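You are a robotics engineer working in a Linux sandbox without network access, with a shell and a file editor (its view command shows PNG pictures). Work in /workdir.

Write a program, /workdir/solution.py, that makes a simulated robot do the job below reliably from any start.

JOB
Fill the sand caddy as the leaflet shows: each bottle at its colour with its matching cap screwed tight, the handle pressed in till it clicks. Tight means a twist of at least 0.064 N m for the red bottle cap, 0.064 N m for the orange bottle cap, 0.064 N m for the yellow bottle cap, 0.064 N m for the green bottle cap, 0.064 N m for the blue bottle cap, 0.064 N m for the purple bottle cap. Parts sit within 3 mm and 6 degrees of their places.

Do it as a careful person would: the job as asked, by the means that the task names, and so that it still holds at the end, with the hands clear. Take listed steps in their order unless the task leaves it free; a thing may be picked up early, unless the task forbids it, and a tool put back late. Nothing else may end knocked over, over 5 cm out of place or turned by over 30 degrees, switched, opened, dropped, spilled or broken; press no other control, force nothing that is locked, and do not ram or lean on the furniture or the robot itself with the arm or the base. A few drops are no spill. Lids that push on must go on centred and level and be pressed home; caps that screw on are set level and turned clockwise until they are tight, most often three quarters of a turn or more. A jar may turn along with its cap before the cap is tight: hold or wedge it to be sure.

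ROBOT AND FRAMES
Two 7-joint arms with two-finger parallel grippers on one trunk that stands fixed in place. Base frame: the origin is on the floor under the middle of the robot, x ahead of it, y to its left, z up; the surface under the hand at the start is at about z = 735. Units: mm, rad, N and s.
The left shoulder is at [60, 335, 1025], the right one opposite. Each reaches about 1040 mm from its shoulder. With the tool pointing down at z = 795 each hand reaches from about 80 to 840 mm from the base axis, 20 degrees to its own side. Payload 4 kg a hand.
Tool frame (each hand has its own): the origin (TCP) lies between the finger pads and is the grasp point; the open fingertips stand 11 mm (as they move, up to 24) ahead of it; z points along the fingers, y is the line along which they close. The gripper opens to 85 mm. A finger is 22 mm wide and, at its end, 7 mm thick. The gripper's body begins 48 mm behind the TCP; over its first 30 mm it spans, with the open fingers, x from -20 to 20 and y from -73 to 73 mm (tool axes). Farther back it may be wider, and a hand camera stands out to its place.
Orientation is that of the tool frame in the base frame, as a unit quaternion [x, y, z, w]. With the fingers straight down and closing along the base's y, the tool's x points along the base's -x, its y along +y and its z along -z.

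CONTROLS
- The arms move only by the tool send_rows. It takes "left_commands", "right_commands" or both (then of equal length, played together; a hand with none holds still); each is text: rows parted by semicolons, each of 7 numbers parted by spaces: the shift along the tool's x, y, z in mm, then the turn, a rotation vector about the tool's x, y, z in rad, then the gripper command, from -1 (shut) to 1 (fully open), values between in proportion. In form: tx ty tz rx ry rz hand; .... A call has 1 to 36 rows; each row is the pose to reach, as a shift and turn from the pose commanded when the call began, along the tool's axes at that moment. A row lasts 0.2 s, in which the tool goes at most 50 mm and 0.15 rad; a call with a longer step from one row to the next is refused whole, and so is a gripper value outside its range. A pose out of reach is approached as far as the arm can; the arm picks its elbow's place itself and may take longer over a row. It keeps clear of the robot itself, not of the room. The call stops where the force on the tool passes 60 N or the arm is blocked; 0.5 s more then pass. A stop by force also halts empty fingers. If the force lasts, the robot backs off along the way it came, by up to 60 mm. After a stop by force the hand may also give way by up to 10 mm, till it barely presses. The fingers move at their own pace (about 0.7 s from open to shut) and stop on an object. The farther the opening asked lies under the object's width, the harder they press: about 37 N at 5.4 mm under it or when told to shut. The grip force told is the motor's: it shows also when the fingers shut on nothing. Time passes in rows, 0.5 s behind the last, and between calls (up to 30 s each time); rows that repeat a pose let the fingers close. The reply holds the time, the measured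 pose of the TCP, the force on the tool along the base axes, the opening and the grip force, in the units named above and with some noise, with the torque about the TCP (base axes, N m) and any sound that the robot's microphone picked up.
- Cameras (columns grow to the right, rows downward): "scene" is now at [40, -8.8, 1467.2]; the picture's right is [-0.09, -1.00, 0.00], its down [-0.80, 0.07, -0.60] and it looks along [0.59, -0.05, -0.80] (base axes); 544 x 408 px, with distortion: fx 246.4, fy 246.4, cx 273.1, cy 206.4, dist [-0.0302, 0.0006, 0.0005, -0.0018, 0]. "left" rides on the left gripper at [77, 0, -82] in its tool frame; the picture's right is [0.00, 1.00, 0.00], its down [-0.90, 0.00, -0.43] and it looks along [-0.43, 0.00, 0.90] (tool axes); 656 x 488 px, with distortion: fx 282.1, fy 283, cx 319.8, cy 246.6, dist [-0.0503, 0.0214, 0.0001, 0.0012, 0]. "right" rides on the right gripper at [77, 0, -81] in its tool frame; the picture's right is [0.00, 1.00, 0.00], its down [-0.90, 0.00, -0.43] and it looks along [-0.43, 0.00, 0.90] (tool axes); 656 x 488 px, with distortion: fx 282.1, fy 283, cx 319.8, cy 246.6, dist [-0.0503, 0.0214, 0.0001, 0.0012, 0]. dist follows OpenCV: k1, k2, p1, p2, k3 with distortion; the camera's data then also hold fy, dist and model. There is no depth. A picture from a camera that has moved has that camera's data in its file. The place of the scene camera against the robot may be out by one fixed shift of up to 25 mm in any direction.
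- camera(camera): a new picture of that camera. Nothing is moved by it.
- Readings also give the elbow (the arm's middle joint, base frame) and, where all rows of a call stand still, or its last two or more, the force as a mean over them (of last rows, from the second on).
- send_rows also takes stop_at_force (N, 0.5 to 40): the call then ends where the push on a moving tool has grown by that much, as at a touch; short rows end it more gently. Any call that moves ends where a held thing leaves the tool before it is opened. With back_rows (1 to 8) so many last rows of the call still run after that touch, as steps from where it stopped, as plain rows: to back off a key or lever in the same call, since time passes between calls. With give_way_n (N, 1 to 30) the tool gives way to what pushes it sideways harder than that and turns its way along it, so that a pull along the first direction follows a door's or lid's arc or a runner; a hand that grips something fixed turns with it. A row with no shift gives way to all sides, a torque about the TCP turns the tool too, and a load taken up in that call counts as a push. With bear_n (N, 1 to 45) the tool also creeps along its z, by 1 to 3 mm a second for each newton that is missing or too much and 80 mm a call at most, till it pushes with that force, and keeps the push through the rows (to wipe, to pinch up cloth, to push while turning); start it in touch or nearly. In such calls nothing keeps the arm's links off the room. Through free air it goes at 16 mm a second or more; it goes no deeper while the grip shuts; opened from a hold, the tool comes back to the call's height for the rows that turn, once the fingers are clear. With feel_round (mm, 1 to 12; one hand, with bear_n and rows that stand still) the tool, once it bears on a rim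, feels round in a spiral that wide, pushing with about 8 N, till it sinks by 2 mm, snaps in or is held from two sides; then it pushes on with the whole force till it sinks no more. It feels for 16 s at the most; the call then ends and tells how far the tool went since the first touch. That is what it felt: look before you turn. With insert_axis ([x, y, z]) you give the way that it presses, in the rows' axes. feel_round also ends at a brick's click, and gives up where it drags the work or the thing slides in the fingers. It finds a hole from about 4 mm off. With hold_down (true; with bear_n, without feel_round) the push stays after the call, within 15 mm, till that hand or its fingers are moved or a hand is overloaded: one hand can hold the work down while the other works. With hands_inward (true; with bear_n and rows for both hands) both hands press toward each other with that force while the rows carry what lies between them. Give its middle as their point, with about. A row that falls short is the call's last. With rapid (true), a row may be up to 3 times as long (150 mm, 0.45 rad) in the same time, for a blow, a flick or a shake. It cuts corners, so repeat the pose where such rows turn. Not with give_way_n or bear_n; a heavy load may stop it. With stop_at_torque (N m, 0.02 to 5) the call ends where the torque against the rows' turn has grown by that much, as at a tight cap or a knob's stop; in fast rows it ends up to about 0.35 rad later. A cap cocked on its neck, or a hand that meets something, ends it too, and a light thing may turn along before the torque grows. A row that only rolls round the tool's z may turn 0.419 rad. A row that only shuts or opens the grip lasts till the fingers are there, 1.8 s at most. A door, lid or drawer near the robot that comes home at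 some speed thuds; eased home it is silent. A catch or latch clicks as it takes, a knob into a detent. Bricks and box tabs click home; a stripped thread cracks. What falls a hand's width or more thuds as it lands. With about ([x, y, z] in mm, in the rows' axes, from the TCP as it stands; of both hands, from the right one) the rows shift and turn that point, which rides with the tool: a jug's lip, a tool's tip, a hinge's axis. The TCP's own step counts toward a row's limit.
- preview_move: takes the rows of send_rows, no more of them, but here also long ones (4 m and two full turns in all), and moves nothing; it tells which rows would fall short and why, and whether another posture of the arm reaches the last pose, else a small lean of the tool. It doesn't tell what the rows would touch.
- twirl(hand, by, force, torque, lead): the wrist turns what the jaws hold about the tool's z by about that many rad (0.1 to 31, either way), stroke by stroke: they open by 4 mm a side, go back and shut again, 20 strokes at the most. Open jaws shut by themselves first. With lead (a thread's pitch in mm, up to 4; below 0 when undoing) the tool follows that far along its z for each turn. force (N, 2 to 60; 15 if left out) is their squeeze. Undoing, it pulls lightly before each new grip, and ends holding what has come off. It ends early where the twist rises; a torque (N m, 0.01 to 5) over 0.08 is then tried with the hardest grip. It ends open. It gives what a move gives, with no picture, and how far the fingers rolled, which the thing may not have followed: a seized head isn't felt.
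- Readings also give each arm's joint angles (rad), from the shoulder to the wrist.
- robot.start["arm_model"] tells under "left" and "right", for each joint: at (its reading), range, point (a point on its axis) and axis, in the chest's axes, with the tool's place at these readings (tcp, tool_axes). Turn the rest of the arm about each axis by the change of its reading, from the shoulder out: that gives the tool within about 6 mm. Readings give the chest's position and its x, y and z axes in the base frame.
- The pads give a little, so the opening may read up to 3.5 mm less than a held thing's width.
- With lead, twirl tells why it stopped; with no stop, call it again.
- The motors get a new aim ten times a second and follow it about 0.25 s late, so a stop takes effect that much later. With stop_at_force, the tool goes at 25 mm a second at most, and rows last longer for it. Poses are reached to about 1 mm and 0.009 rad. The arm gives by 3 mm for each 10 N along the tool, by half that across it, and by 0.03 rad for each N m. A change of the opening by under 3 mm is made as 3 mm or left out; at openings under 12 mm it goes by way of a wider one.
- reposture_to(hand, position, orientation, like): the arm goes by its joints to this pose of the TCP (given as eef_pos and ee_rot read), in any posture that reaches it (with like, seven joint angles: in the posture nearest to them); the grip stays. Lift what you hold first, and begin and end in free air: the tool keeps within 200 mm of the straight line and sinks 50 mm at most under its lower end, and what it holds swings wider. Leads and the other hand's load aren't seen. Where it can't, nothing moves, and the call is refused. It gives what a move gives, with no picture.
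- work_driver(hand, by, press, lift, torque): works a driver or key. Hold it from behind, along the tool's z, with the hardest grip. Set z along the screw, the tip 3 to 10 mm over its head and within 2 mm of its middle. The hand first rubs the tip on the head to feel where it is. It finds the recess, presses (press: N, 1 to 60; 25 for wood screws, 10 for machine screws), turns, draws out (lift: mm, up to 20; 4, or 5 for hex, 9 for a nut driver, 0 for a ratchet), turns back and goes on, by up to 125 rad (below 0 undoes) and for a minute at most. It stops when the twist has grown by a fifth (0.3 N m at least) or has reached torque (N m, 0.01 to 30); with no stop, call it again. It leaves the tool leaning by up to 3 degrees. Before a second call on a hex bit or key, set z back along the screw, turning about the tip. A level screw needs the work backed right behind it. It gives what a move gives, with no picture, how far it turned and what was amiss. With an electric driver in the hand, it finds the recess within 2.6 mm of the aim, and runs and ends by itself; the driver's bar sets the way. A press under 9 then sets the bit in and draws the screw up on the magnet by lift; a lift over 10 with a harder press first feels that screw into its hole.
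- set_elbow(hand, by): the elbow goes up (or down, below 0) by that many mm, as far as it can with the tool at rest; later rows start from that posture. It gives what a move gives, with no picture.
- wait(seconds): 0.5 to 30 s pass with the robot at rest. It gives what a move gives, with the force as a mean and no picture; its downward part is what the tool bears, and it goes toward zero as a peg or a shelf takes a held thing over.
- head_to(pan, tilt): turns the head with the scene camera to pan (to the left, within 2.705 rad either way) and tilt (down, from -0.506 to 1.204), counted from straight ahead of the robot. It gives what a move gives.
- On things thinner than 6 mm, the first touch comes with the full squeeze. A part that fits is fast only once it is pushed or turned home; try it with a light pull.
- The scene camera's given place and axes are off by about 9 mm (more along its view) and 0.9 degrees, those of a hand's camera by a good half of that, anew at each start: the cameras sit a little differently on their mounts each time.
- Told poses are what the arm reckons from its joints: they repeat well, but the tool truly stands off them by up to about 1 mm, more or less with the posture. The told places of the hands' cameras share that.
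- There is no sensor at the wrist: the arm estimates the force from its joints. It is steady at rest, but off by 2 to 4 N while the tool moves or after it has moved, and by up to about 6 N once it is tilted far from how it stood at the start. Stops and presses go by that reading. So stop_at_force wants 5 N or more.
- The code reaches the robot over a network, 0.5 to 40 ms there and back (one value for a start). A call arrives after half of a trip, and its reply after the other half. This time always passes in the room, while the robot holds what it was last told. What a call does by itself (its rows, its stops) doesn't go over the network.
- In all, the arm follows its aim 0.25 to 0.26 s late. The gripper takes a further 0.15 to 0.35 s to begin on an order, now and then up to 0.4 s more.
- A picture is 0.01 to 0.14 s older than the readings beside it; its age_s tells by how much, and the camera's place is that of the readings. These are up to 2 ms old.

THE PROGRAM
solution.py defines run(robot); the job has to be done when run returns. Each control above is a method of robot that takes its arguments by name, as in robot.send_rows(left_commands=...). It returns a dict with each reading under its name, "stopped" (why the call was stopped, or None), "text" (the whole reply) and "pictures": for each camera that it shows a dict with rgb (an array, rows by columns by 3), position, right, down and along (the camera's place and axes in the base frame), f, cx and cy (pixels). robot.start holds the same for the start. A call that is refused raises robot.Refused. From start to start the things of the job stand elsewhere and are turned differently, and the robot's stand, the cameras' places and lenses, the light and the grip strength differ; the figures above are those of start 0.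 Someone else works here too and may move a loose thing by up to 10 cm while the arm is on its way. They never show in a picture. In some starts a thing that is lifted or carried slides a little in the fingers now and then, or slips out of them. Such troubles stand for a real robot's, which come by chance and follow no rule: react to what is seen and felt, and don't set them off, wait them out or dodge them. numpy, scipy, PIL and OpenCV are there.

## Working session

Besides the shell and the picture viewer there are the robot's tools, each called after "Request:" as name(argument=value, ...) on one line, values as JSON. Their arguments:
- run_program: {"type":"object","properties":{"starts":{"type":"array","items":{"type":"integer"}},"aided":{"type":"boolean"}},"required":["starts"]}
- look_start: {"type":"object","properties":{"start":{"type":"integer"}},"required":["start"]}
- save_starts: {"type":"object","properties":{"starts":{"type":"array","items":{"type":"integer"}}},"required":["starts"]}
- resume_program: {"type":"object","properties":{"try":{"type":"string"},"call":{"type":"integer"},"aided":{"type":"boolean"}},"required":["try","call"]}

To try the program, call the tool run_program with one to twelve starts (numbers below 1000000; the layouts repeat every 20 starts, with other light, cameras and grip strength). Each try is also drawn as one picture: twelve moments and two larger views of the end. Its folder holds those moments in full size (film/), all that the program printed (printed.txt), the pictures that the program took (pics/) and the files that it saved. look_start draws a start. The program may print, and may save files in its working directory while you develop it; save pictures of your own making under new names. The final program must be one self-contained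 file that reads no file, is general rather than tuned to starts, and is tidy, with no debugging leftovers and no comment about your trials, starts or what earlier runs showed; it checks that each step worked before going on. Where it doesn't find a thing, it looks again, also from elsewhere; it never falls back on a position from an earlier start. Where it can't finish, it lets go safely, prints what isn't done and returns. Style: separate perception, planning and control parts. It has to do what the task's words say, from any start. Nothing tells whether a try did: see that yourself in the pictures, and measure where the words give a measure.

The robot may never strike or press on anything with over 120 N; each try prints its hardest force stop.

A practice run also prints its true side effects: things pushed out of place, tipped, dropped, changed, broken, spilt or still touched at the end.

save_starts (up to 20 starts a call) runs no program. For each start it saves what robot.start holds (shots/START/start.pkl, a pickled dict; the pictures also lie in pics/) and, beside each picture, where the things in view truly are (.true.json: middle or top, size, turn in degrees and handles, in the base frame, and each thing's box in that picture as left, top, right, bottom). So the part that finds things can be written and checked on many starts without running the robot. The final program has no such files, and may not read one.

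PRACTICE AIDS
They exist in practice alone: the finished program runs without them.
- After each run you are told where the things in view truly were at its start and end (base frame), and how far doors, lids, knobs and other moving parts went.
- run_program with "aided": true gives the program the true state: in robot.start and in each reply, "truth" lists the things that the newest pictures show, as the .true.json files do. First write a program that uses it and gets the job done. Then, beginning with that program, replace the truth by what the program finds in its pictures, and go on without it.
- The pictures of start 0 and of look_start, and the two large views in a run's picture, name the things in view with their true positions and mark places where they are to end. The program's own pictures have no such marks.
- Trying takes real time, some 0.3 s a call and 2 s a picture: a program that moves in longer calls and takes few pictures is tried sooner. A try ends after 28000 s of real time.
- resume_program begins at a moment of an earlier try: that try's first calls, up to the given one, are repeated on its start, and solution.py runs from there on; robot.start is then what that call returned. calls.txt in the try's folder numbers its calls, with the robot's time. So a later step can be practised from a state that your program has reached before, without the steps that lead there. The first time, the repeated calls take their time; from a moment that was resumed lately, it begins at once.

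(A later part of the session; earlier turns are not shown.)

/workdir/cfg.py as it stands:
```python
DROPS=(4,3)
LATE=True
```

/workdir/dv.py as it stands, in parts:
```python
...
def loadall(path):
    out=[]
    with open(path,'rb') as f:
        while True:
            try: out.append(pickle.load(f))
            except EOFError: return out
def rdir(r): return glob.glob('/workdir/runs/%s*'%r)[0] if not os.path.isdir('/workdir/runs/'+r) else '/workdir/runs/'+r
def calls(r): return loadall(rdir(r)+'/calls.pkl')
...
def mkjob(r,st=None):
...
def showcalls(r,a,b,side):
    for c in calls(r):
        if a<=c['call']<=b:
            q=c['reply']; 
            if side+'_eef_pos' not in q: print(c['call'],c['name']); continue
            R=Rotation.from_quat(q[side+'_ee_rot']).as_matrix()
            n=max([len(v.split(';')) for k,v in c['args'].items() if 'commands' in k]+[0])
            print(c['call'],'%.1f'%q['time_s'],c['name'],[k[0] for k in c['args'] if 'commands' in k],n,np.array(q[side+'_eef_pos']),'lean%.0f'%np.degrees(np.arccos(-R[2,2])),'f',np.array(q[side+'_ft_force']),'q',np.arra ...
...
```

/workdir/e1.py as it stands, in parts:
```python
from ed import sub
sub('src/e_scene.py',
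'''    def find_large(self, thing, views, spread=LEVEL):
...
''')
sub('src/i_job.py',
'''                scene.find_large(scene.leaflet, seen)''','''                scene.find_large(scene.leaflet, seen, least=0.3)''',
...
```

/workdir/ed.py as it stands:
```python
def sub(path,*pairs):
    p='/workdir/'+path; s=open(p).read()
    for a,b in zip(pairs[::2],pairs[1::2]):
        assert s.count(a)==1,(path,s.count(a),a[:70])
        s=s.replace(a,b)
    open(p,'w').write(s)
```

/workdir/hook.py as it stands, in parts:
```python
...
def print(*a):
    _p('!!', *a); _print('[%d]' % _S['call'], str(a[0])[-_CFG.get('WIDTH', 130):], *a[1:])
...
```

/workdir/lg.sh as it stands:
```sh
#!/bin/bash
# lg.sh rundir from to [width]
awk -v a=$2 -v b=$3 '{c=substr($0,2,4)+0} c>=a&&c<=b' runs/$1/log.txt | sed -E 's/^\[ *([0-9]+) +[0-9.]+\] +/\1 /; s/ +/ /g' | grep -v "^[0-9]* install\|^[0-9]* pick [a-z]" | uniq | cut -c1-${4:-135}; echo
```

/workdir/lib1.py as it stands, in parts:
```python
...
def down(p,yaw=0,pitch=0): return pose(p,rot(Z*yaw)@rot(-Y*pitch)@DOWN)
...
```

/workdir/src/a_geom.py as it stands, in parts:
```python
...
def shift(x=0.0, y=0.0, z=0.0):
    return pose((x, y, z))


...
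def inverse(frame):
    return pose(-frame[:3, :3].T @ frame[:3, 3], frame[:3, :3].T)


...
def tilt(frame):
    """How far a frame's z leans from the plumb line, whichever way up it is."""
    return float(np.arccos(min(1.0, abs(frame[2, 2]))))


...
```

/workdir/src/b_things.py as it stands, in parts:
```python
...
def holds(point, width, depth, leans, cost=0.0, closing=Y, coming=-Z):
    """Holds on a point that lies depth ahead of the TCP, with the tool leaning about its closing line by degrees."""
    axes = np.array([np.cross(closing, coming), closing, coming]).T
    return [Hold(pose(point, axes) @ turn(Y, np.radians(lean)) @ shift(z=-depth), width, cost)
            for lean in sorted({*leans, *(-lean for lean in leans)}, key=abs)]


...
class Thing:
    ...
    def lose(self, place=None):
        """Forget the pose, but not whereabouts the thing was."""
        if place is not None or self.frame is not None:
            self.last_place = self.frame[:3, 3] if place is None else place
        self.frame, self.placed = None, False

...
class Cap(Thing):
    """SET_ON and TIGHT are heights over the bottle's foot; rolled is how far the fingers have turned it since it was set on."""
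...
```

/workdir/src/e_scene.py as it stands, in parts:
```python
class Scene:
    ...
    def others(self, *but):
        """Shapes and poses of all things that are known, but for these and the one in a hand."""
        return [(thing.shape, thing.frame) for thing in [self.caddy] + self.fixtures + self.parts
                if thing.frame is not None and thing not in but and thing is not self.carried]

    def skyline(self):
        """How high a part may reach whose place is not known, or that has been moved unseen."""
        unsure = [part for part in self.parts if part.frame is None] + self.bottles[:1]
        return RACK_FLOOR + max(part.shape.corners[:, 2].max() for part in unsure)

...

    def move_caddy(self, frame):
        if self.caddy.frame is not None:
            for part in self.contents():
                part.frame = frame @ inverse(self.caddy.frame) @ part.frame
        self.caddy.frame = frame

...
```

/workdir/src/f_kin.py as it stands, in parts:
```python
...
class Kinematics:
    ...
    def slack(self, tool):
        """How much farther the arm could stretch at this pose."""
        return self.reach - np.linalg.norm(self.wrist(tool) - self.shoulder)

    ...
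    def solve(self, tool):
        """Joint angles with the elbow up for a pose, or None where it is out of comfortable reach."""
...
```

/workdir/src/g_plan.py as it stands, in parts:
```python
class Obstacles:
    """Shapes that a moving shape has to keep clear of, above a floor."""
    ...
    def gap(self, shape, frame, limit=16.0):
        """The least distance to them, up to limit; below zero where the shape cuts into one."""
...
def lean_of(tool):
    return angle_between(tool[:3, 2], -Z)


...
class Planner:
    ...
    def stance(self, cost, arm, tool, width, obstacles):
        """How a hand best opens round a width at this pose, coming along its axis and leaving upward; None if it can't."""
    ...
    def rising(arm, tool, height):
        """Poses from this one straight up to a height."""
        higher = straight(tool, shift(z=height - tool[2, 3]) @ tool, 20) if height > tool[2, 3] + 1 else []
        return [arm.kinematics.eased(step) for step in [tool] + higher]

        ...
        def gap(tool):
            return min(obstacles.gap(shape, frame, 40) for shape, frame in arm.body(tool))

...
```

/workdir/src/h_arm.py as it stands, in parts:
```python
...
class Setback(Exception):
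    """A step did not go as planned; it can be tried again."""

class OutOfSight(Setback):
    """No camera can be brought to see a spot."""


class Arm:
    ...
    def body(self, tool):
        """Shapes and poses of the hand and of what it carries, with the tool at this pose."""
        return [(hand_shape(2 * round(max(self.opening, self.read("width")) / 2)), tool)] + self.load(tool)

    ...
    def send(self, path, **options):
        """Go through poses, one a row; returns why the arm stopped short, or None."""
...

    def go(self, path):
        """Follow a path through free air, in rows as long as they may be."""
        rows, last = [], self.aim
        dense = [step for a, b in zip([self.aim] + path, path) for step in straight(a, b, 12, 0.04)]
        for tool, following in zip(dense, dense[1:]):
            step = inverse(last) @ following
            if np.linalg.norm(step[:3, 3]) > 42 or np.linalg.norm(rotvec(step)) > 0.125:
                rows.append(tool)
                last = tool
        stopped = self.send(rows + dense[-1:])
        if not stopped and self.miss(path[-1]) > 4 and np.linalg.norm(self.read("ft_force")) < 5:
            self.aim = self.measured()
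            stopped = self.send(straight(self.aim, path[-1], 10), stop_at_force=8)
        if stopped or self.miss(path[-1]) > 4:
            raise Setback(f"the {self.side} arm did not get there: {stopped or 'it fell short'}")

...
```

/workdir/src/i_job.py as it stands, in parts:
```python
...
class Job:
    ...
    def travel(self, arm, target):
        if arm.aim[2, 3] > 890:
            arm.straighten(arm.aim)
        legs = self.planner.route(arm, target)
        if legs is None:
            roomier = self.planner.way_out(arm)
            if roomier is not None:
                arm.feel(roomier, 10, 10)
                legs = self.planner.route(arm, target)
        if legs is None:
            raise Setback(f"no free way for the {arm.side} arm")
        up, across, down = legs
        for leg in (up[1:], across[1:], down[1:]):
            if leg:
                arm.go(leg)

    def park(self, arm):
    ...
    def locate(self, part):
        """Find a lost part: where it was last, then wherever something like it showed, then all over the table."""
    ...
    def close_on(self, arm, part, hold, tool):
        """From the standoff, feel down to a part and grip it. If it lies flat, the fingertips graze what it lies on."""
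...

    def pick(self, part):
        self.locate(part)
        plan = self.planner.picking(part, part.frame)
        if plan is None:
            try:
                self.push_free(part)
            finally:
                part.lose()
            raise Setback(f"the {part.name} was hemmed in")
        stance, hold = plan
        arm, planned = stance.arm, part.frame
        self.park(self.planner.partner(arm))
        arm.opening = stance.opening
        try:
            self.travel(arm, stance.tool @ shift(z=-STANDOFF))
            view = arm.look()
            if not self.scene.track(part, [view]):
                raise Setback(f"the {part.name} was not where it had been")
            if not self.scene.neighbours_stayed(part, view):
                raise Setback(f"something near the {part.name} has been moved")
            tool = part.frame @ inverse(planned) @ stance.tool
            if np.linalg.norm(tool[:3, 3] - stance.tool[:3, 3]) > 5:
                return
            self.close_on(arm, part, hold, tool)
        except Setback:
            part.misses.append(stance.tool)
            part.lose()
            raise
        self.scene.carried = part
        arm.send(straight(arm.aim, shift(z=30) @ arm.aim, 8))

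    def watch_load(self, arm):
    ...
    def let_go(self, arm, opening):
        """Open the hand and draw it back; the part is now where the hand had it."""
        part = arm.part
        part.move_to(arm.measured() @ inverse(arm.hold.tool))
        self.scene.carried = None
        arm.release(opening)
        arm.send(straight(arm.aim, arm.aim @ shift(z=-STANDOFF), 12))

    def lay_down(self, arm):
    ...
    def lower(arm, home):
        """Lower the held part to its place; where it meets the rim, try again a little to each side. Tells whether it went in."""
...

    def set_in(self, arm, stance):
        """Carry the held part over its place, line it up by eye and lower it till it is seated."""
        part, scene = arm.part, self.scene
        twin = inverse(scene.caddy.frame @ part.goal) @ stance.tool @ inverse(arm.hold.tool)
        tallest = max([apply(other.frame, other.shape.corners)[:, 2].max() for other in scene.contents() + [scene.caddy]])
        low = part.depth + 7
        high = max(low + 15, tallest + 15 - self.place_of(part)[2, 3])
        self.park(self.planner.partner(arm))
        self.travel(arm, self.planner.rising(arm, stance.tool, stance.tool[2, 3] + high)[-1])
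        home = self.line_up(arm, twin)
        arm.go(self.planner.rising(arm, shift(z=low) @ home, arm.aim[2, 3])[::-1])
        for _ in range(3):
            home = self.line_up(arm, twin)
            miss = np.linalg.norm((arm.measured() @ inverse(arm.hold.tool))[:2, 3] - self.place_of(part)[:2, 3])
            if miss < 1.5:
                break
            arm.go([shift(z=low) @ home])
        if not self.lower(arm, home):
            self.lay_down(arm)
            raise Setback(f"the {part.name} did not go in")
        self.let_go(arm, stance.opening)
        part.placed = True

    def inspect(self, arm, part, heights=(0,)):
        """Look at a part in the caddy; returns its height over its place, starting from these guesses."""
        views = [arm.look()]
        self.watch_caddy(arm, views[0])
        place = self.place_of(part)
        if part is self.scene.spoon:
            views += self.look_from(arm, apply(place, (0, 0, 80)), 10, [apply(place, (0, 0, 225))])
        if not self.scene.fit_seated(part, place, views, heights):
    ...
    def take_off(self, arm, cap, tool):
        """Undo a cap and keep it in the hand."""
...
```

```bash
cd /workdir && cp -r src bak/src_022 && cat > /tmp/p.py <<'EOF'
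from ed import sub
sub('src/h_arm.py',
'''class OutOfSight(Setback):''',
'''class Blocked(Setback):
    """An arm did not get to where it was sent."""


class OutOfSight(Setback):''',
'''    def go(self, path):
        """Follow a path through free air, in rows as long as they may be."""''',
'''    def go(self, path, warily=False):
        """Follow a path through free air, in rows as long as they may be; warily, it goes slowly and stops at a touch."""''',
'''        stopped = self.send(rows + dense[-1:])
''',
'''        stopped = self.send(rows + dense[-1:], **({"stop_at_force": 14} if warily else {}))
''',
'''            raise Setback(f"the {self.side} arm did not get there''',
'''            raise Blocked(f"the {self.side} arm did not get there''')
sub('src/e_scene.py',
'''    def move_caddy(self, frame):''',
'''    def neck_under(self, part):
        """The bottle on whose neck a cap sits, if any."""
        for bottle in self.bottles if isinstance(part, Cap) else ():
            if bottle.frame is not None:
                seat = inverse(bottle.frame @ shift(z=Cap.SET_ON)) @ part.frame
                if seat[2, 2] > 0.9 and np.hypot(*seat[:2, 3]) < 4 and abs(seat[2, 3]) < 8:
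                    return bottle
        return None

    def move_caddy(self, frame):''')
sub('src/i_job.py',
'''        up, across, down = legs
        for leg in (up[1:], across[1:], down[1:]):
            if leg:
                arm.go(leg)
''',
'''        for leg, warily in zip(legs, (False, False, arm.part is not None)):
            if len(leg) > 1:
                arm.go(leg[1:], warily)
''',
'''    def pick(self, part):
        self.locate(part)
        plan''',
'''    def pick(self, part):
        """Take a part up. A cap that has fallen on a neck may have caught the thread: it stays there or is undone."""
        self.locate(part)
        bottle = self.scene.neck_under(part)
        if bottle and bottle is part.bottle and bottle.placed and tilt(part.frame) < 0.07:
            part.placed = True
            return
        plan''',
'''                return
            self.close_on(arm, part, hold, tool)
        except Setback:
            part.misses.append(stance.tool)
            part.lose()
            raise
        self.scene.carried = part
''',
'''                return
            if bottle and hold is part.holds[0]:
                self.take_off(arm, part, tool)
                return
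            self.close_on(arm, part, hold, tool)
        except Setback:
            part.misses.append(stance.tool)
            part.lose()
            raise
        self.scene.carried = part
''',
'''    def set_in(self, arm, stance):
        """Carry the held part over its place, line it up by eye and lower it till it is seated."""
''',
'''    def approach(self, arm, stance):
        """Carry the held part to just over its place and line it up by eye; returns the tool's pose with the part at home."""
''',
'''arm.aim[2, 3])[::-1])
        for _ in range(3):''',
'''arm.aim[2, 3])[::-1], warily=True)
        for _ in range(3):''',
'''            arm.go([shift(z=low) @ home])
        if not self.lower(arm, home):
            self.lay_down(arm)
            raise Setback(f"the {part.name} did not go in")
        self.let_go(arm, stance.opening)
        part.placed = True
''',
'''            arm.go([shift(z=low) @ home])
        return home

    def set_in(self, arm, stance):
        """Seat the held part in its place; if it does not go in, lay it down to take it up afresh."""
        part, seated = arm.part, False
        with contextlib.suppress(Blocked):
            seated = self.lower(arm, self.approach(arm, stance))
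        if not seated:
            self.lay_down(arm)
            raise Setback(f"the {part.name} did not go in")
        self.let_go(arm, stance.opening)
        part.placed = True
''')
EOF
PYTHONPATH=. python /tmp/p.py && sed -n 215,356p src/g_plan.py && cat build.sh && grep -n "install" runs/022_start172/log.txt | head -20; grep -n "install purple cap" runs/022_start165/log.txt | head -3
```

```text
            way = rot(Z * bearing)[:, 0]
            moves = [shift(*way * step) for step in range(0, length + 1, 10)]
            if any(overlap(part.shape, move @ part.frame, others) > 0.05 for move in moves):
                return None
            stance = self.behind(part, bearing, moves)
            picking = stance and self.picking(part, moves[-1] @ part.frame)
            return picking and (cost + picking[0].cost, stance, way * (length + 8))

        best = cheapest([(length / 300, length, k * np.pi / 12) for length in (40, 80, 120) for k in range(24)], evaluate)
        return best and best[1:]

    def carrying_on(self, arm, part, hold):
        """What to do with a held part, and at what cost: set it in (a Stance), hand it over (a Relay) or lay it down (None)."""
        options = [(5.0, None)]
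        placing = self.placing(arm, part, hold)
        if placing:
            options.append((placing.cost, placing))
        if not placing or placing.cost > 1.0:
            relay = self.relay(arm, part, hold)
            if relay:
                options.append((1.0 + relay.cost, relay))
        return min(options, key=lambda option: option[0])

    def laying_down(self, arm, part, hold):
        """A stance for laying a held part on a free spot in front, in the way that suits the hold best."""
        rotation = min((rest @ twin for rest, _ in part.rests for twin in part.twins), key=lambda way: lean_of(way @ hold.tool))
        if lean_of(rotation @ hold.tool) > MAX_LEAN:
            rotation = plumb_tool((0, 0, 0), 0) @ inverse(hold.tool)
        rest = part.shape.resting(rotation)
        lowest = apply(rest @ hold.tool, hand_shape(round(hold.width)).corners)[:, 2].min()
        rest = shift(*-apply(rest, part.shape.centre)[:2], TABLE_Z + max(0, 1 - lowest)) @ rest
        obstacles, room = Obstacles(self.scene.others(part)), Obstacles(self.scene.others(part), 0)
        frames = [shift(x, y) @ turn(Z, k * np.pi / 4) @ rest
                  for x in range(340, 600, 40) for y in range(-280, 281, 40) for k in range(8)]
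        return cheapest([(np.hypot(frame[0, 3] - 420, frame[1, 3] - 80 * arm.sign) / 500 +
                          0.1 * self.awkwardness(arm, frame @ hold.tool), frame) for frame in frames],
                        lambda cost, frame: None if room.gap(part.shape, frame, 45) < 40 else
                        self.stance(cost, arm, shift(z=1) @ frame @ hold.tool, hold.width, obstacles))

    def caddy_in_reach(self, frame, margin=0.0):
        places = apply(frame, [(x, y, 0) for x, y in POCKETS.values()])
        return all(np.linalg.norm((places - arm.kinematics.shoulder)[:, :2], axis=1).max() < CADDY_REACH - margin
                   for arm in self.arms)

    def sliding(self):
        """How to draw the caddy into both arms' reach: a stance, the width gripped and the caddy's new pose."""
        caddy, contents = self.scene.caddy, self.scene.contents()
        around = Obstacles(self.scene.others(caddy, *contents), 0)
        leeway = min(4.0, around.gap(caddy.shape, caddy.frame) - 0.5)
        seated = [part for part in contents if isinstance(part, Bottle)]
        grips = [(part.frame @ twin @ part.holds[0].tool, 34) for part in seated for twin in part.twins]
        grips += [(caddy.frame @ shift(x, y) @ plumb_tool((0, 0, CADDY_TOP + 12), bearing), 30.4)
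                  for x in (-33, 33) for y in (-52, 52) for bearing in (np.pi / 2, -np.pi / 2)
                  if not any(abs(part.goal[0, 3] - x) < 40 and part.goal[1, 3] == y for part in seated)]
        hindrances = Obstacles(self.scene.others(caddy, *seated))

        def evaluate(cost, goal):
            way = straight(caddy.frame, goal, 12, 0.1)
            if around.gap(caddy.shape, goal) < 12 or any(around.gap(caddy.shape, frame) < leeway for frame in way):
                return None
            for arm, (tool, width) in sorted(itertools.product(self.arms, grips), key=lambda pair: self.awkwardness(
                    pair[0], pair[1][0]) - pair[0].kinematics.slack(pair[1][0]) / 40):
                carried = [frame @ inverse(caddy.frame) @ tool for frame in [caddy.frame] + way]
                if all(arm.kinematics.solve(step) is not None for step in (tool, carried[-1])):
                    if all(hindrances.gap(hand_shape(42), step) > 5 for step in carried):
                        return cost, Stance(0, arm, tool, width + 11.6), width, goal
            return None

        goals = [shift(x, y) @ caddy.frame @ turn(Z, angle)
                 for x in range(0, -340, -20) for y in range(-200, 201, 20) for angle in (0, 0.3, -0.3)]
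        best = cheapest([(np.linalg.norm((goal - caddy.frame)[:2] * (200, 200, 0, 1)), goal) for goal in goals
                         if goal[0, 3] > 400 and self.caddy_in_reach(goal, 12)], evaluate)
        return best and best[1:]

    def viewpoint(self, arm, spot, radius, eye):
        """A tool pose that has the camera at eye, or as near as it can get, with a disc round the spot well in view."""
        obstacles = Obstacles(self.scene.others() + self.flanks(), self.scene.skyline())
        eye = np.maximum(eye, (-np.inf, -np.inf, obstacles.floor + 120))
        disc = np.vstack([spot, spot + ring(radius, count=8), spot + ring(radius / 2, count=4)])
        inward = unit((arm.kinematics.shoulder - eye) * (1, 1, 0))
        options = []
        for retreat, lean, bearing in itertools.product((0, 40, 80, 130, 200), (0, 0.25, 0.5), np.arange(12) * np.pi / 6):
            for toward in (inward, unit((eye - spot) * (1, 1, 0)))[:2 if lean else 1]:
                tool = pose(rotation=rot(np.cross(Z, toward) * lean)) @ plumb_tool((0, 0, 0), bearing)
                tool[:3, 3] = eye + retreat * inward - tool[:3, :3] @ arm.camera.mount[:3, 3]
                if arm.kinematics.slack(tool) > 20:
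                    x, y, z = apply(inverse(tool @ arm.camera.mount), disc).T
                    seen = (np.abs(x) < z) & (y > -0.8 * z) & ((y < 0.18 * z) | ((np.abs(x) < 0.3 * z) & (y < 0.5 * z)))
                    swivel = np.linalg.norm(rotvec(inverse(arm.aim) @ tool))
                    options.append((retreat / 300 + 0.3 * lean + 0.03 * swivel - seen.mean() - 0.3 * seen[0], tool))
        best = cheapest(options, lambda cost, tool: (cost, tool) if arm.kinematics.solve(tool) is not None and
                        all(obstacles.gap(shape, frame, 25) > 22 for shape, frame in arm.body(tool)) else None)

    @staticmethod
    def rising(arm, tool, height):
        """Poses from this one straight up to a height."""
        higher = straight(tool, shift(z=height - tool[2, 3]) @ tool, 20) if height > tool[2, 3] + 1 else []
        return [arm.kinematics.eased(step) for step in [tool] + higher]

    def way_out(self, arm):
        """A pose near by to which a hand that is hemmed in can go straight and have more room; None if there is none."""
        partner = self.partner(arm)
        obstacles = Obstacles(self.scene.others() + partner.body(partner.aim))

        def gap(tool):
            return min(obstacles.gap(shape, frame, 40) for shape, frame in arm.body(tool))

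        ways = [-arm.aim[:3, 2]] + [unit(way) for way in itertools.product((-1, 0, 1), (-1, 0, 1), (0, 1)) if any(way)]
        now, options = gap(arm.aim), []
        for way in ways:
            path = straight(arm.aim, shift(*70 * way) @ arm.aim, 7)
            gaps = [gap(tool) for tool in path]
            if min(gaps) > min(4, now - 0.5) and gaps[-1] > now + 3 and arm.kinematics.solve(path[-1]) is not None:
                options.append((-sum(gaps), path[-1]))
        return min(options, key=lambda option: option[0])[1] if options else None

    def route(self, arm, target):
        """The lowest free way for a hand and its load to a pose: up, across by its joints, and down. None if there is none."""
        partner = self.partner(arm)
        known = self.scene.others() + partner.body(partner.aim)

        def gap(tool):
            return min(obstacles.gap(shape, frame) for shape, frame in arm.body(tool))

        def lowest(tool):
            return min(apply(frame, shape.corners)[:, 2].min() for shape, frame in arm.body(tool))

        floor = self.scene.skyline() + 5 if np.linalg.norm((target - arm.aim)[:2, 3]) > 25 else TABLE_Z
        for obstacles in (Obstacles(known + self.flanks()), Obstacles(known)):
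            margins = [min(6, gap(tool) - 1.5) for tool in (arm.aim, arm.kinematics.eased(target))]
            for height in (0, 860, 885, 910, 935, 965, 1000, 1050, 1100):
                up, down = self.rising(arm, arm.aim, height), self.rising(arm, target, height)
                first, last = arm.kinematics.solve(up[-1]), arm.kinematics.solve(down[-1])
                if first is None or last is None:
                    continue
                count = int(np.abs(last - first).max() / 0.03 + np.linalg.norm(up[-1] - down[-1]) / 15) + 2
                across = [arm.kinematics.forward(joints)[0] for joints in np.linspace(first, last, count)]
                legs = ((across[::2], 12), (up, margins[0]), (down, margins[1]))
                if min(map(lowest, across)) > floor and all(gap(tool) > margin for leg, margin in legs for tool in leg):
                    return up, across, down[::-1]
        return None
#!/bin/bash
# build.sh [devfile]  -> solution.py
cd /workdir; cat src/[a-y]_*.py > solution.py; for f in "$@"; do cat $f >> solution.py; done; python -m py_compile solution.py && wc -l solution.py
45:[ 106  248.2] install red bottle
60:[ 124  274.2] install orange bottle
75:[ 141  295.7] install yellow bottle
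89:[ 156  315.0] install yellow bottle
105:[ 183  358.4] install red cap
125:[ 206  442.6] install orange cap
139:[ 221  463.0] install orange cap
153:[ 243  510.2] install orange cap
160:[ 249  514.0] install orange cap
171:[ 259  519.5] install orange cap
178:[ 266  523.6] install orange cap
185:[ 272  527.1] install orange cap
192:[ 278  530.6] install orange cap
199:[ 284  534.0] install orange cap
206:[ 290  537.4] install orange cap
220:[ 305  607.0] install yellow cap
234:[ 320  626.9] install yellow cap
246:[ 342  674.5] install yellow cap
253:[ 348  678.1] install yellow cap
258:[ 352  680.7] install yellow cap
308:[ 454 1099.9] install purple cap
320:[ 467 1117.4] install purple cap
332:[ 487 1156.1] install purple cap
```

```bash
cd /workdir && printf "RESUME=('022_start172',320)\nONLY=['yellow cap','green bottle']\n" > cfg.py && ./build.sh hook.py
```

```text
2377 solution.py
```

Request:
resume_program(try="022_start172", call=320, aided=true)

```text
start 172: the program ran to its end; ended at 795 s after 48 calls; force stops 0; side effects: none; picture: runs/023_start172/film.png
truly, at the start (base frame, mm): sand caddy middle [584.0, -20.0, 749.0], turned 114.0 degrees; red sand bottle middle [676.0, 263.0, 782.0], turned -90.0 degrees; orange sand bottle middle [500.0, 202.0, 782.0], turned 145.0 degrees; yellow sand bottle middle [598.0, 263.0, 782.0], turned -90.0 degrees; green sand bottle middle [676.0, 202.0, 782.0], turned 118.0 degrees; blue sand bottle middle [538.0, 286.0, 782.0], turned 35.0 degrees; purple sand bottle middle [570.0, 208.0, 782.0], turned -67.0 degrees; white sand funnel middle [670.0, -195.0, 779.0], turned -90.0 degrees; pink sand spoon middle [670.0, -250.0, 797.0], turned -90.0 degrees; teal sand brush middle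 [670.0, -290.0, 799.0], turned -90.0 degrees; red bottle cap middle [522.0, -251.0, 753.0], turned -68.0 degrees; orange bottle cap middle [619.0, -330.0, 753.0], turned -83.0 degrees; yellow bottle cap middle [599.0, -214.0, 753.0], turned 116.0 degrees; green bottle cap middle [514.0, -190.0, 753.0], turned 32.0 degrees; blue bottle cap middle [515.0, -336.0, 753.0], turned -90.0 degrees; purple bottle cap middle [623.0, -276.0, 753.0], turned -101.0 degrees
truly, at the end (base frame, mm): sand caddy middle [524.0, -17.0, 749.0], turned 113.0 degrees; red sand bottle middle [502.0, -98.0, 780.0], turned -65.0 degrees; orange sand bottle middle [476.0, -38.0, 780.0], turned 113.0 degrees; yellow sand bottle middle [450.0, 23.0, 780.0], turned -155.0 degrees; green sand bottle middle [598.0, -57.0, 780.0], turned 24.0 degrees; blue sand bottle middle [538.0, 286.0, 782.0], turned 35.0 degrees; purple sand bottle middle [570.0, 208.0, 782.0], turned -67.0 degrees; white sand funnel middle [670.0, -195.0, 779.0], turned -90.0 degrees; pink sand spoon middle [670.0, -250.0, 797.0], turned -90.0 degrees; teal sand brush middle [670.0, -290.0, 799.0], turned -90.0 degrees; red bottle cap middle [502.0, -98.0, 812.0], turned -59.0 degrees; orange bottle cap middle [476.0, -38.0, 812.0], turned -72.0 degrees; yellow bottle cap middle [450.0, 23.0, 812.0], turned 146.0 degrees; green bottle cap middle [514.0, -190.0, 753.0], turned 32.0 degrees; blue bottle cap middle [515.0, -336.0, 753.0], turned -90.0 degrees; purple bottle cap middle [623.0, -276.0, 753.0], turned -101.0 degrees
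[368] The caddy is filled.
```

```bash
cd /workdir && ./lg.sh 023_start172 320 370 150; printf "DROPS=(4,2)\nLATE=True\n" > cfg.py
```

```text
333 survey -> [451.2 23.3 851.7] hints () cpu13.9
333 screw_on yellow cap
335 inspect -> yellow cap -0.23 [450.7 24. 818.2] t0.4 h-0 err[-0.3 1. 0.2] t0 h144
337 feel -> short 0.7 f [ 2.4 -1.3 0.3]
338 ~ twirl the twist at the wrist rose to the torque asked for 
338 twirl -> (12.25 True)
340 inspect -> yellow cap -7.72 [451.1 23.9 810.7] t0.6 h-0 err[ 1.1 0.9 -1.3] t0 h146
340 picking -> (<left [676.2 202. 806. ] lean0 o52 c0.1> <hold [ 0. 0. 62.] lean0 w34>)
343 track -> green bottle True [676.6 202.3 781.8] t0.0 h27 err[ 0.6 0.3 -0.2] t0 h118
343 close_on left green bottle <hold [ 0. 0. 62.] lean0 w34> [676.6 202.3 806. ]
345 feel -> short 1.2 f [ 2.9 -1.3 1.3]
346 grip -> width 34.0 force 32.7
347 set_in left <left [598.6 -56.7 804. ] lean0 o52 c0.0>
351 in_hand -> green bottle rating 0.61 moved [-0.7 0.5 -0.1] turned [-0. 0.2 -0. ]
351 line_up -> green bottle home [598.4 -57. 803.9] caddy [523.8 -16.4 749. ] t0.0 h113 err[-0.2 0.6 -0. ] t0 h113
353 in_hand -> green bottle rating 0.62 moved [ 0. 0.4 -0.1] turned [-0.3 -0. 0.1]
353 line_up -> green bottle home [598.5 -56.9 803.8] caddy [523.7 -16.4 749. ] t0.0 h113 err[-0.3 0.6 -0. ] t0 h113
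355 ~ send_rows stopped in row 15 (left hand): touch 
355 feel -> short 5.4 f [ 1.5 -1.6 1.7]
358 inspect -> green bottle 0.20 [597.9 -56.3 780. ] t0.2 h113 err[-0.1 0.7 -0. ] t0 h24
358 review
367 review -> ()
367 withdraw
368 !! The caddy is filled.
368 END cpu 19 mem 184 MB
```

Request:
run_program(starts=[180,183,185,192], aided=true)

```text
start 180: the program ran to its end; ended at 298 s after 131 calls; force stops 0; side effects: none; picture: runs/024_start180/film.png
truly, at the start (base frame, mm): sand caddy middle [532.0, -5.0, 749.0], turned -3.0 degrees; red sand bottle middle [650.0, 264.0, 782.0], turned 33.0 degrees; orange sand bottle middle [517.0, 173.0, 782.0], turned -90.0 degrees; yellow sand bottle middle [572.0, 273.0, 782.0], turned -27.0 degrees; green sand bottle middle [696.0, 188.0, 782.0], turned -5.0 degrees; blue sand bottle middle [504.0, 284.0, 782.0], turned 14.0 degrees; purple sand bottle middle [595.0, 173.0, 782.0], turned -90.0 degrees; white sand funnel middle [641.0, -202.0, 776.0], turned 167.0 degrees; pink sand spoon middle [670.0, -250.0, 797.0], turned -90.0 degrees; teal sand brush middle [670.0, -290.0, 799.0], turned -90.0 degrees; red bottle cap middle [516.0, -247.0, 753.0], turned -86.0 degrees; orange bottle cap middle [581.0, -336.0, 753.0], turned -90.0 degrees; yellow bottle cap middle [536.0, -183.0, 753.0], turned -48.0 degrees; green bottle cap middle [483.0, -192.0, 753.0], turned 83.0 degrees; blue bottle cap middle [515.0, -336.0, 753.0], turned -90.0 degrees; purple bottle cap middle [581.0, -289.0, 753.0], turned 119.0 degrees
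truly, at the end (base frame, mm): sand caddy middle [532.0, -5.0, 749.0], turned -3.0 degrees; red sand bottle middle [468.0, 50.0, 780.0], turned -3.0 degrees; orange sand bottle middle [535.0, 47.0, 780.0], turned -93.0 degrees; yellow sand bottle middle [572.0, 273.0, 782.0], turned -27.0 degrees; green sand bottle middle [696.0, 188.0, 782.0], turned -5.0 degrees; blue sand bottle middle [504.0, 284.0, 782.0], turned 14.0 degrees; purple sand bottle middle [595.0, 173.0, 782.0], turned -90.0 degrees; white sand funnel middle [641.0, -202.0, 776.0], turned 167.0 degrees; pink sand spoon middle [670.0, -250.0, 797.0], turned -90.0 degrees; teal sand brush middle [670.0, -290.0, 799.0], turned -90.0 degrees; red bottle cap middle [516.0, -247.0, 753.0], turned -86.0 degrees; orange bottle cap middle [581.0, -336.0, 753.0], turned -90.0 degrees; yellow bottle cap middle [536.0, -183.0, 753.0], turned -48.0 degrees; green bottle cap middle [483.0, -192.0, 753.0], turned 83.0 degrees; blue bottle cap middle [515.0, -336.0, 753.0], turned -90.0 degrees; purple bottle cap middle [581.0, -289.0, 753.0], turned 119.0 degrees
[76] Trying to put in the red bottle: the red bottle left the left hand.
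[118] Trying to put in the orange bottle: the orange bottle left the left hand.
[131] Trying to put in the orange bottle: no free way for the left arm.
[131] Trying to put in the orange bottle: no free way for the left arm.
[131] Trying to put in the orange bottle: no free way for the left arm.
[131] Trying to put in the orange bottle: no free way for the left arm.
[131] Trying to put in the orange bottle: no free way for the left arm.
[131] Trying to put in the orange bottle: no free way for the left arm.
[131] Trying to put in the orange bottle: no free way for the left arm.
[131] Trying to put in the orange bottle: no free way for the left arm.
[131] Trying to put in the orange bottle: no free way for the left arm.
[131] Trying to put in the orange bottle: no free way for the left arm.
[131] Trying to put in the orange bottle: no free way for the left arm.
[131] Trying to park the left arm: no free way for the left arm.
[131] Trying to park the left arm: no free way for the left arm.
[131] Gave up: could not park the left arm.
[131] , orange cap, yellow cap, green bottle, blue bottle, purple bottle, green cap, blue cap, purple cap, brush, spoon, funnel, handle.

start 183: the program ran to its end; ended at 1355 s after 537 calls; force stops 0; side effects: none; picture: runs/024_start183/film.png
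truly, at the start (base frame, mm): sand caddy middle [646.0, -117.0, 749.0], turned 89.0 degrees; red sand bottle middle [791.0, 181.0, 782.0], turned 121.0 degrees; orange sand bottle middle [646.0, 82.0, 782.0], turned -83.0 degrees; yellow sand bottle middle [694.0, 178.0, 782.0], turned -87.0 degrees; green sand bottle middle [784.0, 101.0, 782.0], turned -31.0 degrees; blue sand bottle middle [586.0, 158.0, 782.0], turned -60.0 degrees; purple sand bottle middle [694.0, 72.0, 782.0], turned -84.0 degrees; white sand funnel middle [738.0, -300.0, 776.0], turned 72.0 degrees; pink sand spoon middle [770.0, -350.0, 797.0], turned -90.0 degrees; teal sand brush middle [770.0, -390.0, 799.0], turned -90.0 degrees; red bottle cap middle [615.0, -370.0, 753.0], turned -90.0 degrees; orange bottle cap middle [682.0, -419.0, 753.0], turned -93.0 degrees; yellow bottle cap middle [678.0, -282.0, 753.0], turned 89.0 degrees; green bottle cap middle [587.0, -313.0, 753.0], turned -67.0 degrees; blue bottle cap middle [617.0, -424.0, 753.0], turned 138.0 degrees; purple bottle cap middle [681.0, -370.0, 753.0], turned -90.0 degrees
truly, at the end (base frame, mm): sand caddy middle [486.0, -77.0, 749.0], turned 72.0 degrees; red sand bottle middle [416.0, -124.0, 780.0], turned 73.0 degrees; orange sand bottle middle [436.0, -61.0, 780.0], turned -107.0 degrees; yellow sand bottle middle [456.0, 2.0, 780.0], turned -107.0 degrees; green sand bottle middle [514.0, -156.0, 780.0], turned -19.0 degrees; blue sand bottle middle [535.0, -93.0, 780.0], turned -18.0 degrees; purple sand bottle middle [555.0, -30.0, 780.0], turned -108.0 degrees; white sand funnel middle [466.0, -140.0, 773.0], turned 105.0 degrees; pink sand spoon middle [501.0, -28.0, 791.0], turned 70.0 degrees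; teal sand brush middle [512.0, 5.0, 793.0], turned 40.0 degrees; red bottle cap middle [416.0, -124.0, 812.0], turned -17.0 degrees; orange bottle cap middle [436.0, -61.0, 812.0], turned 9.0 degrees; yellow bottle cap middle [456.0, 2.0, 812.0], turned 131.0 degrees; green bottle cap middle [514.0, -156.0, 812.0], turned -41.0 degrees; blue bottle cap middle [535.0, -93.0, 812.0], turned -180.0 degrees; purple bottle cap middle [555.0, -30.0, 812.0], turned -63.0 degrees
[105] Trying to put in the red bottle: the red bottle left the left hand.
[188] Trying to put in the red cap: the red cap left the right hand.
[244] Trying to put in the yellow cap: the yellow cap left the right hand.
[375] Trying to put in the purple cap: the purple cap left the right hand.
[408] Trying to put in the brush: the brush left the right hand.
[472] Trying to put in the funnel: the funnel left the right hand.
[537] The caddy is filled.

start 185: the program ran to its end; ended at 1528 s after 631 calls; force stops 0; side effects: none; picture: runs/024_start185/film.png
truly, at the start (base frame, mm): sand caddy middle [600.0, 31.0, 749.0], turned -99.0 degrees; red sand bottle middle [712.0, 330.0, 782.0], turned -156.0 degrees; orange sand bottle middle [551.0, 243.0, 782.0], turned -18.0 degrees; yellow sand bottle middle [652.0, 346.0, 782.0], turned 92.0 degrees; green sand bottle middle [755.0, 248.0, 782.0], turned -171.0 degrees; blue sand bottle middle [576.0, 401.0, 752.0], turned -9.0 degrees; purple sand bottle middle [665.0, 194.0, 782.0], turned 45.0 degrees; white sand funnel middle [720.0, -145.0, 779.0], turned -90.0 degrees; pink sand spoon middle [720.0, -200.0, 797.0], turned -90.0 degrees; teal sand brush middle [720.0, -240.0, 799.0], turned -90.0 degrees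; red bottle cap middle [565.0, -220.0, 753.0], turned -90.0 degrees; orange bottle cap middle [631.0, -286.0, 753.0], turned -90.0 degrees; yellow bottle cap middle [637.0, -136.0, 753.0], turned 13.0 degrees; green bottle cap middle [551.0, -150.0, 753.0], turned 147.0 degrees; blue bottle cap middle [565.0, -286.0, 753.0], turned -90.0 degrees; purple bottle cap middle [667.0, -203.0, 753.0], turned 23.0 degrees
truly, at the end (base frame, mm): sand caddy middle [535.0, 88.0, 749.0], turned -92.0 degrees; red sand bottle middle [588.0, 153.0, 780.0], turned 178.0 degrees; orange sand bottle middle [588.0, 87.0, 780.0], turned -1.0 degrees; yellow sand bottle middle [585.0, 21.0, 780.0], turned 89.0 degrees; green sand bottle middle [484.0, 156.0, 780.0], turned 179.0 degrees; blue sand bottle middle [483.0, 89.0, 780.0], turned -92.0 degrees; purple sand bottle middle [481.0, 23.0, 780.0], turned 89.0 degrees; white sand funnel middle [537.0, 153.0, 773.0], turned -75.0 degrees; pink sand spoon middle [533.0, 38.0, 792.0], turned -94.0 degrees; teal sand brush middle [534.0, 4.0, 793.0], turned -138.0 degrees; red bottle cap middle [588.0, 153.0, 812.0], turned -53.0 degrees; orange bottle cap middle [588.0, 87.0, 812.0], turned -91.0 degrees; yellow bottle cap middle [585.0, 21.0, 812.0], turned 23.0 degrees; green bottle cap middle [484.0, 156.0, 812.0], turned 177.0 degrees; blue bottle cap middle [483.0, 89.0, 812.0], turned -47.0 degrees; purple bottle cap middle [481.0, 23.0, 813.0], turned 53.0 degrees
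[126] Trying to put in the orange bottle: the orange bottle left the left hand.
[168] Trying to put in the yellow bottle: the yellow bottle left the left hand.
[189] Trying to put in the yellow bottle: the yellow bottle left the right hand.
[231] Trying to put in the red cap: the red cap left the right hand.
[363] Trying to put in the purple bottle: the purple bottle left the left hand.
[490] Trying to put in the spoon: the spoon left the right hand.
[554] Trying to put in the handle: the handle left the right hand.
[616] Trying to put in the spoon: the caddy was not where it had been.
[631] The caddy is filled.

start 192: the program ran to its end; ended at 1448 s after 557 calls; force stops 0; side effects: none; picture: runs/024_start192/film.png
truly, at the start (base frame, mm): sand caddy middle [584.0, -20.0, 749.0], turned 114.0 degrees; red sand bottle middle [676.0, 263.0, 782.0], turned -90.0 degrees; orange sand bottle middle [500.0, 202.0, 782.0], turned 145.0 degrees; yellow sand bottle middle [598.0, 263.0, 782.0], turned -90.0 degrees; green sand bottle middle [676.0, 202.0, 782.0], turned 118.0 degrees; blue sand bottle middle [538.0, 286.0, 782.0], turned 35.0 degrees; purple sand bottle middle [570.0, 208.0, 782.0], turned -67.0 degrees; white sand funnel middle [670.0, -195.0, 779.0], turned -90.0 degrees; pink sand spoon middle [670.0, -250.0, 797.0], turned -90.0 degrees; teal sand brush middle [670.0, -290.0, 799.0], turned -90.0 degrees; red bottle cap middle [522.0, -251.0, 753.0], turned -68.0 degrees; orange bottle cap middle [619.0, -330.0, 753.0], turned -83.0 degrees; yellow bottle cap middle [599.0, -214.0, 753.0], turned 116.0 degrees; green bottle cap middle [514.0, -190.0, 753.0], turned 32.0 degrees; blue bottle cap middle [515.0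, -336.0, 753.0], turned -90.0 degrees; purple bottle cap middle [623.0, -276.0, 753.0], turned -101.0 degrees
truly, at the end (base frame, mm): sand caddy middle [525.0, -19.0, 749.0], turned 114.0 degrees; red sand bottle middle [504.0, -100.0, 780.0], turned -66.0 degrees; orange sand bottle middle [477.0, -40.0, 780.0], turned 115.0 degrees; yellow sand bottle middle [451.0, 21.0, 780.0], turned -156.0 degrees; green sand bottle middle [599.0, -58.0, 780.0], turned 24.0 degrees; blue sand bottle middle [572.0, 2.0, 780.0], turned -66.0 degrees; purple sand bottle middle [545.0, 62.0, 780.0], turned -155.0 degrees; white sand funnel middle [552.0, -79.0, 773.0], turned -76.0 degrees; pink sand spoon middle [503.0, 29.0, 791.0], turned -64.0 degrees; teal sand brush middle [490.0, 60.0, 793.0], turned -111.0 degrees; red bottle cap middle [504.0, -100.0, 812.0], turned -53.0 degrees; orange bottle cap middle [477.0, -40.0, 812.0], turned -43.0 degrees; yellow bottle cap middle [451.0, 21.0, 812.0], turned 143.0 degrees; green bottle cap middle [599.0, -58.0, 812.0], turned 37.0 degrees; blue bottle cap middle [572.0, 2.0, 812.0], turned -51.0 degrees; purple bottle cap middle [545.0, 62.0, 812.0], turned -65.0 degrees
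[139] Trying to put in the yellow bottle: the yellow bottle left the left hand.
[182] Trying to put in the red cap: the red cap left the right hand.
[235] Trying to put in the yellow cap: the yellow cap left the right hand.
[263] Trying to put in the green bottle: the green bottle left the left hand.
[342] Trying to put in the green cap: the green cap left the right hand.
[436] Trying to put in the spoon: the spoon left the right hand.
[480] Trying to put in the funnel: the funnel left the right hand.
[557] The caddy is filled.
```

```bash
cd /workdir && ./lg.sh 024_start180 112 131 170 | head -40; ./lg.sh 024_start185 600 631 150 | head -30
```

```text
112 grip -> width 34.0 force 32.6
113 set_in left <left [535. 48. 804.] lean0 o52 c0.0>
117 in_hand -> orange bottle rating 0.65 moved [0.5 0.1 0.1] turned [ 0.3 -0.5 -0. ]
117 line_up -> orange bottle home [533.9 47.6 804.1] caddy [532.2 -4.6 749. ] t0.0 h-3 err[ 0.2 0.4 -0. ] t0 h-3
117 FORCED DROP orange bottle from 91.06991349771192
118 !! Trying to put in the orange bottle: the orange bottle left the left hand.
131 !! Trying to put in the orange bottle: no free way for the left arm.
131 withdraw
131 !! Trying to park the left arm: no free way for the left arm.
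131 !! Gave up: could not park the left arm.
131 !! Not done: orange bottle, yellow bottle, red cap, orange cap, yellow cap, green bottle, blue bottle, purple bottle, green cap, blue cap, purple cap, brush, spoon, f
131 END cpu 56 mem 213 MB

601 feel -> short 0.4 f [0.8 0.4 1.8]
602 grip -> width 6.4 force 41.8
604 ~ send_rows stopped in row 3 (left hand): touch 
604 feel -> short 3.8 f [-0.3 1.5 0.8]
609 inspect -> spoon 0.00 [511.6 -19.1 791.5] t0.5 h85 err[-23.4 -57.1 -0.5] t4 h-90 cpu3.2
616 find_large -> caddy True [534.4 87.3 749. ] t0.0 h-92 err[-0.6 -0.7 0. ] t0 h-92 cpu1.1
616 !! Trying to put in the spoon: the caddy was not where it had been.
616 set_straight spoon
620 close_on left spoon <hold [ 0. 0. 84.] lean0 w6> [533.8 36. 825. ]
622 feel -> short 0.7 f [0.9 1.6 2.2]
623 grip -> width 6.4 force 42.3
625 ~ send_rows stopped in row 3 (left hand): touch 
625 feel -> short 3.6 f [0.5 1.5 1.5]
630 inspect -> spoon 0.02 [533.4 37.5 791.5] t2.3 h85 err[ 0.4 -0.5 -0.5] t3 h-94 cpu3.4
630 withdraw
631 !! The caddy is filled.
631 END cpu 175 mem 222 MB
```

```bash
cd /workdir && cat > q1.py <<'EOF'
from dv import *
r='024_start180'
showcalls(r,116,131,'left')
st=loadall(rdir(r)+'/states.pkl')[-1]
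j=mkjob(r,st)
C=[c for c in calls(r) if 'left_eef_pos' in c['reply']][-1]
for a in j.arms: a.reading=C['reply']
a=j.arms[0]
print(a.aim, a.opening, a.kinematics.solve(a.aim), a.kinematics.slack(a.aim), np.degrees(lean_of(a.aim)))
ob=Obstacles(j.scene.others()+j.arms[1].body(j.arms[1].aim))
print('gap',[ob.gap(s,f,60) for s,f in a.body(a.aim)], j.scene.skyline())
for h in (0,860,885,910,935,965,1000,1050,1100):
    up=j.planner.rising(a,a.aim,h); print(h,up[-1][:3,3],a.kinematics.solve(up[-1]))
EOF
OMP_NUM_THREADS=1 python q1.py; cat src/f_kin.py
```

```text
116 270.1 send_rows ['l'] 1 [535.   48.3 895.2] lean0 f [ 1.5 -0.5  0.1] q [ 0.92  0.78  0.74  1.36 -0.54  1.2  -0.08] w 34.0 
117 camera
118 271.9 send_rows ['l'] 3 [535.   48.2 895.1] lean0 f [ 1.6 -0.5  0.9] q [ 0.92  0.78  0.74  1.36 -0.54  1.2  -0.08] w 43.2 
119 273.1 send_rows ['l'] 1 [535.   48.2 895.1] lean0 f [ 1.6 -0.5  0.9] q [ 0.92  0.78  0.74  1.36 -0.54  1.2  -0.08] w 46.0 
120 274.5 send_rows ['l'] 4 [534.9  48.2 945.5] lean0 f [ 0.   0.3 -0.2] q [ 0.92  0.73  0.76  1.28 -0.5   1.31 -0.12] w 46.0 
121 277.3 reposture_to [] 0 [535.4  48.5 945.5] lean0 f [ 0.  -0.7 -0.4] q [ 0.53  0.65  0.    1.26 -0.01  1.23 -0.48] w 46.0 
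122 278.4 send_rows ['l'] 2 [485.1  27.3 906.7] lean0 f [2.4 1.1 0.1] q [ 0.62  0.62  0.01  1.45 -0.01  1.07 -0.61] w 85.2 
123 camera
124 280.2 send_rows ['l'] 6 [537.2  71.1 907. ] lean14 f [1.  0.3 0.8] q [ 0.39  0.74  0.05  1.25 -0.26  1.28 -0.79] w 85.2 
125 camera
126 282.9 send_rows ['l'] 10 [495.6  73.1 893.7] lean14 f [1.3 0.5 0.7] q [ 0.62  0.51  0.29  1.76 -0.47  0.76 -1.63] w 85.2 
127 camera
128 289.8 send_rows ['l'] 30 [490.4  35.2 887.3] lean9 f [1.4 0.5 0.9] q [ 0.38  0.59 -0.36  1.65  0.33  0.81  0.56] w 85.2 
129 294.9 send_rows ['l'] 23 [494.4   1.2 891.6] lean14 f [ 1.8  2.  -0.2] q [ 0.28  0.74 -0.8   1.58  0.86  1.03  2.3 ] w 85.2 
130 camera
131 297.7 reposture_to [] 0 [494.3   1.6 891.3] lean14 f [ 0.8  0.2 -0.5] q [ 0.71  0.6  -0.06  1.59  0.3   0.81  2.72] w 85.2 
[[ -0.84   0.49   0.24 494.3 ]
 [  0.51   0.86   0.02   1.6 ]
 [ -0.2    0.14  -0.97 891.3 ]
 [  0.     0.     0.     1.  ]] 85 None 212.53991056858513 14.10528080042128
gap [60] 825.5
0 [494.3   1.6 891.3] None
860 [494.3   1.6 891.3] None
885 [494.3   1.6 891.3] None
910 [494.3   1.6 910. ] None
935 [494.3   1.6 935. ] None
965 [494.3   1.6 965. ] None
1000 [ 494.3    1.6 1000. ] None
1050 [ 494.3    1.6 1050. ] None
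1100 [ 494.3    1.6 1100. ] None


# ======================================================================
# Planning
# ======================================================================

class Kinematics:
    """One arm's joints, from the model that the robot gives at the start."""

    SLACK = 12.0

    def __init__(self, start, side):
        model = start["arm_model"][side]
        chest = pose(start["chest position"], np.array(start["chest axes"]).T)
        self.zero = np.array(model["at"])
        self.limits = np.array(model["range"]).T
        self.points = apply(chest, model["point"])
        self.axes = unit(np.array(model["axis"]) @ chest[:3, :3].T)
        self.tool = chest @ pose(model["tcp"], Rotation.from_matrix(np.array(model["tool_axes"]).T).as_matrix())
        self.shoulder = self.points[1]
        self.reach = sum(np.linalg.norm(self.points[a] - self.points[a + 2]) for a in (1, 3))
        self.hand_length = np.linalg.norm(self.tool[:3, 3] - self.points[5])

    def forward(self, joints):
        """The tool's pose, and each joint's place and axis."""
        frame, points, axes = np.eye(4), [], []
        for point, axis, angle in zip(self.points, self.axes, joints - self.zero):
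            points.append(frame[:3, :3] @ point + frame[:3, 3])
            axes.append(frame[:3, :3] @ axis)
            rotation = rot(axis * angle)
            frame = frame @ pose(point - rotation @ point, rotation)
        return frame @ self.tool, np.array(points), np.array(axes)

    def wrist(self, tool):
        return tool[:3, 3] - self.hand_length * tool[:3, 2]

    def slack(self, tool):
        """How much farther the arm could stretch at this pose."""
        return self.reach - np.linalg.norm(self.wrist(tool) - self.shoulder)

    def eased(self, tool):
        """The pose itself or, where the arm's reach ends, the same leaning about the TCP toward the shoulder."""
        for _ in range(12):
            lack = self.SLACK - self.slack(tool)
            if lack < 0.1:
                break
            axis = unit(np.cross(self.shoulder - tool[:3, 3], tool[:3, 2]))
            tool = pose(tool[:3, 3], rot(axis * min(0.1, lack / self.hand_length)) @ tool[:3, :3])
        return tool

    def solve(self, tool):
        """Joint angles with the elbow up for a pose, or None where it is out of comfortable reach."""
        if self.slack(tool) < self.SLACK - 1:
            return None
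        way = self.wrist(tool) - self.shoulder
        joints = np.array([0.0, 0.7, 0.0, 1.2, 0.0, 1.2, 0.0])
        seen = self.forward(joints)[1][5] - self.shoulder
        joints[0] = self.axes[0, 2] * wrap(np.arctan2(way[1], way[0]) - np.arctan2(seen[1], seen[0]))
        reached, _, axes = self.forward(joints)
        joints[6] = rotvec(tool @ inverse(reached)) @ axes[6]
        free = [0, 1, 3, 4, 5, 6]
        for _ in range(40):
            reached, points, axes = self.forward(joints)
            error = np.r_[(tool[:3, 3] - reached[:3, 3]) / 300, cv2.Rodrigues(tool[:3, :3] @ reached[:3, :3].T)[0][:, 0]]
            if np.abs(error).max() < 1e-3:
                joints = wrap(joints)
                margin = np.array([0.1, 0.1, 0.1, 0.1, 0.3, 0.1, 0.3])
                inside = (joints > self.limits[0] + margin) & (joints < self.limits[1] - margin)
                return joints if inside.all() else None
            jacobian = np.c_[np.cross(axes, reached[:3, 3] - points) / 300, axes][free].T
            step = np.linalg.solve(jacobian.T @ jacobian + 1e-4 * np.eye(6), jacobian.T @ error)
            joints[free] += step * min(1.0, 0.5 / np.abs(step).max())
        return None
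```

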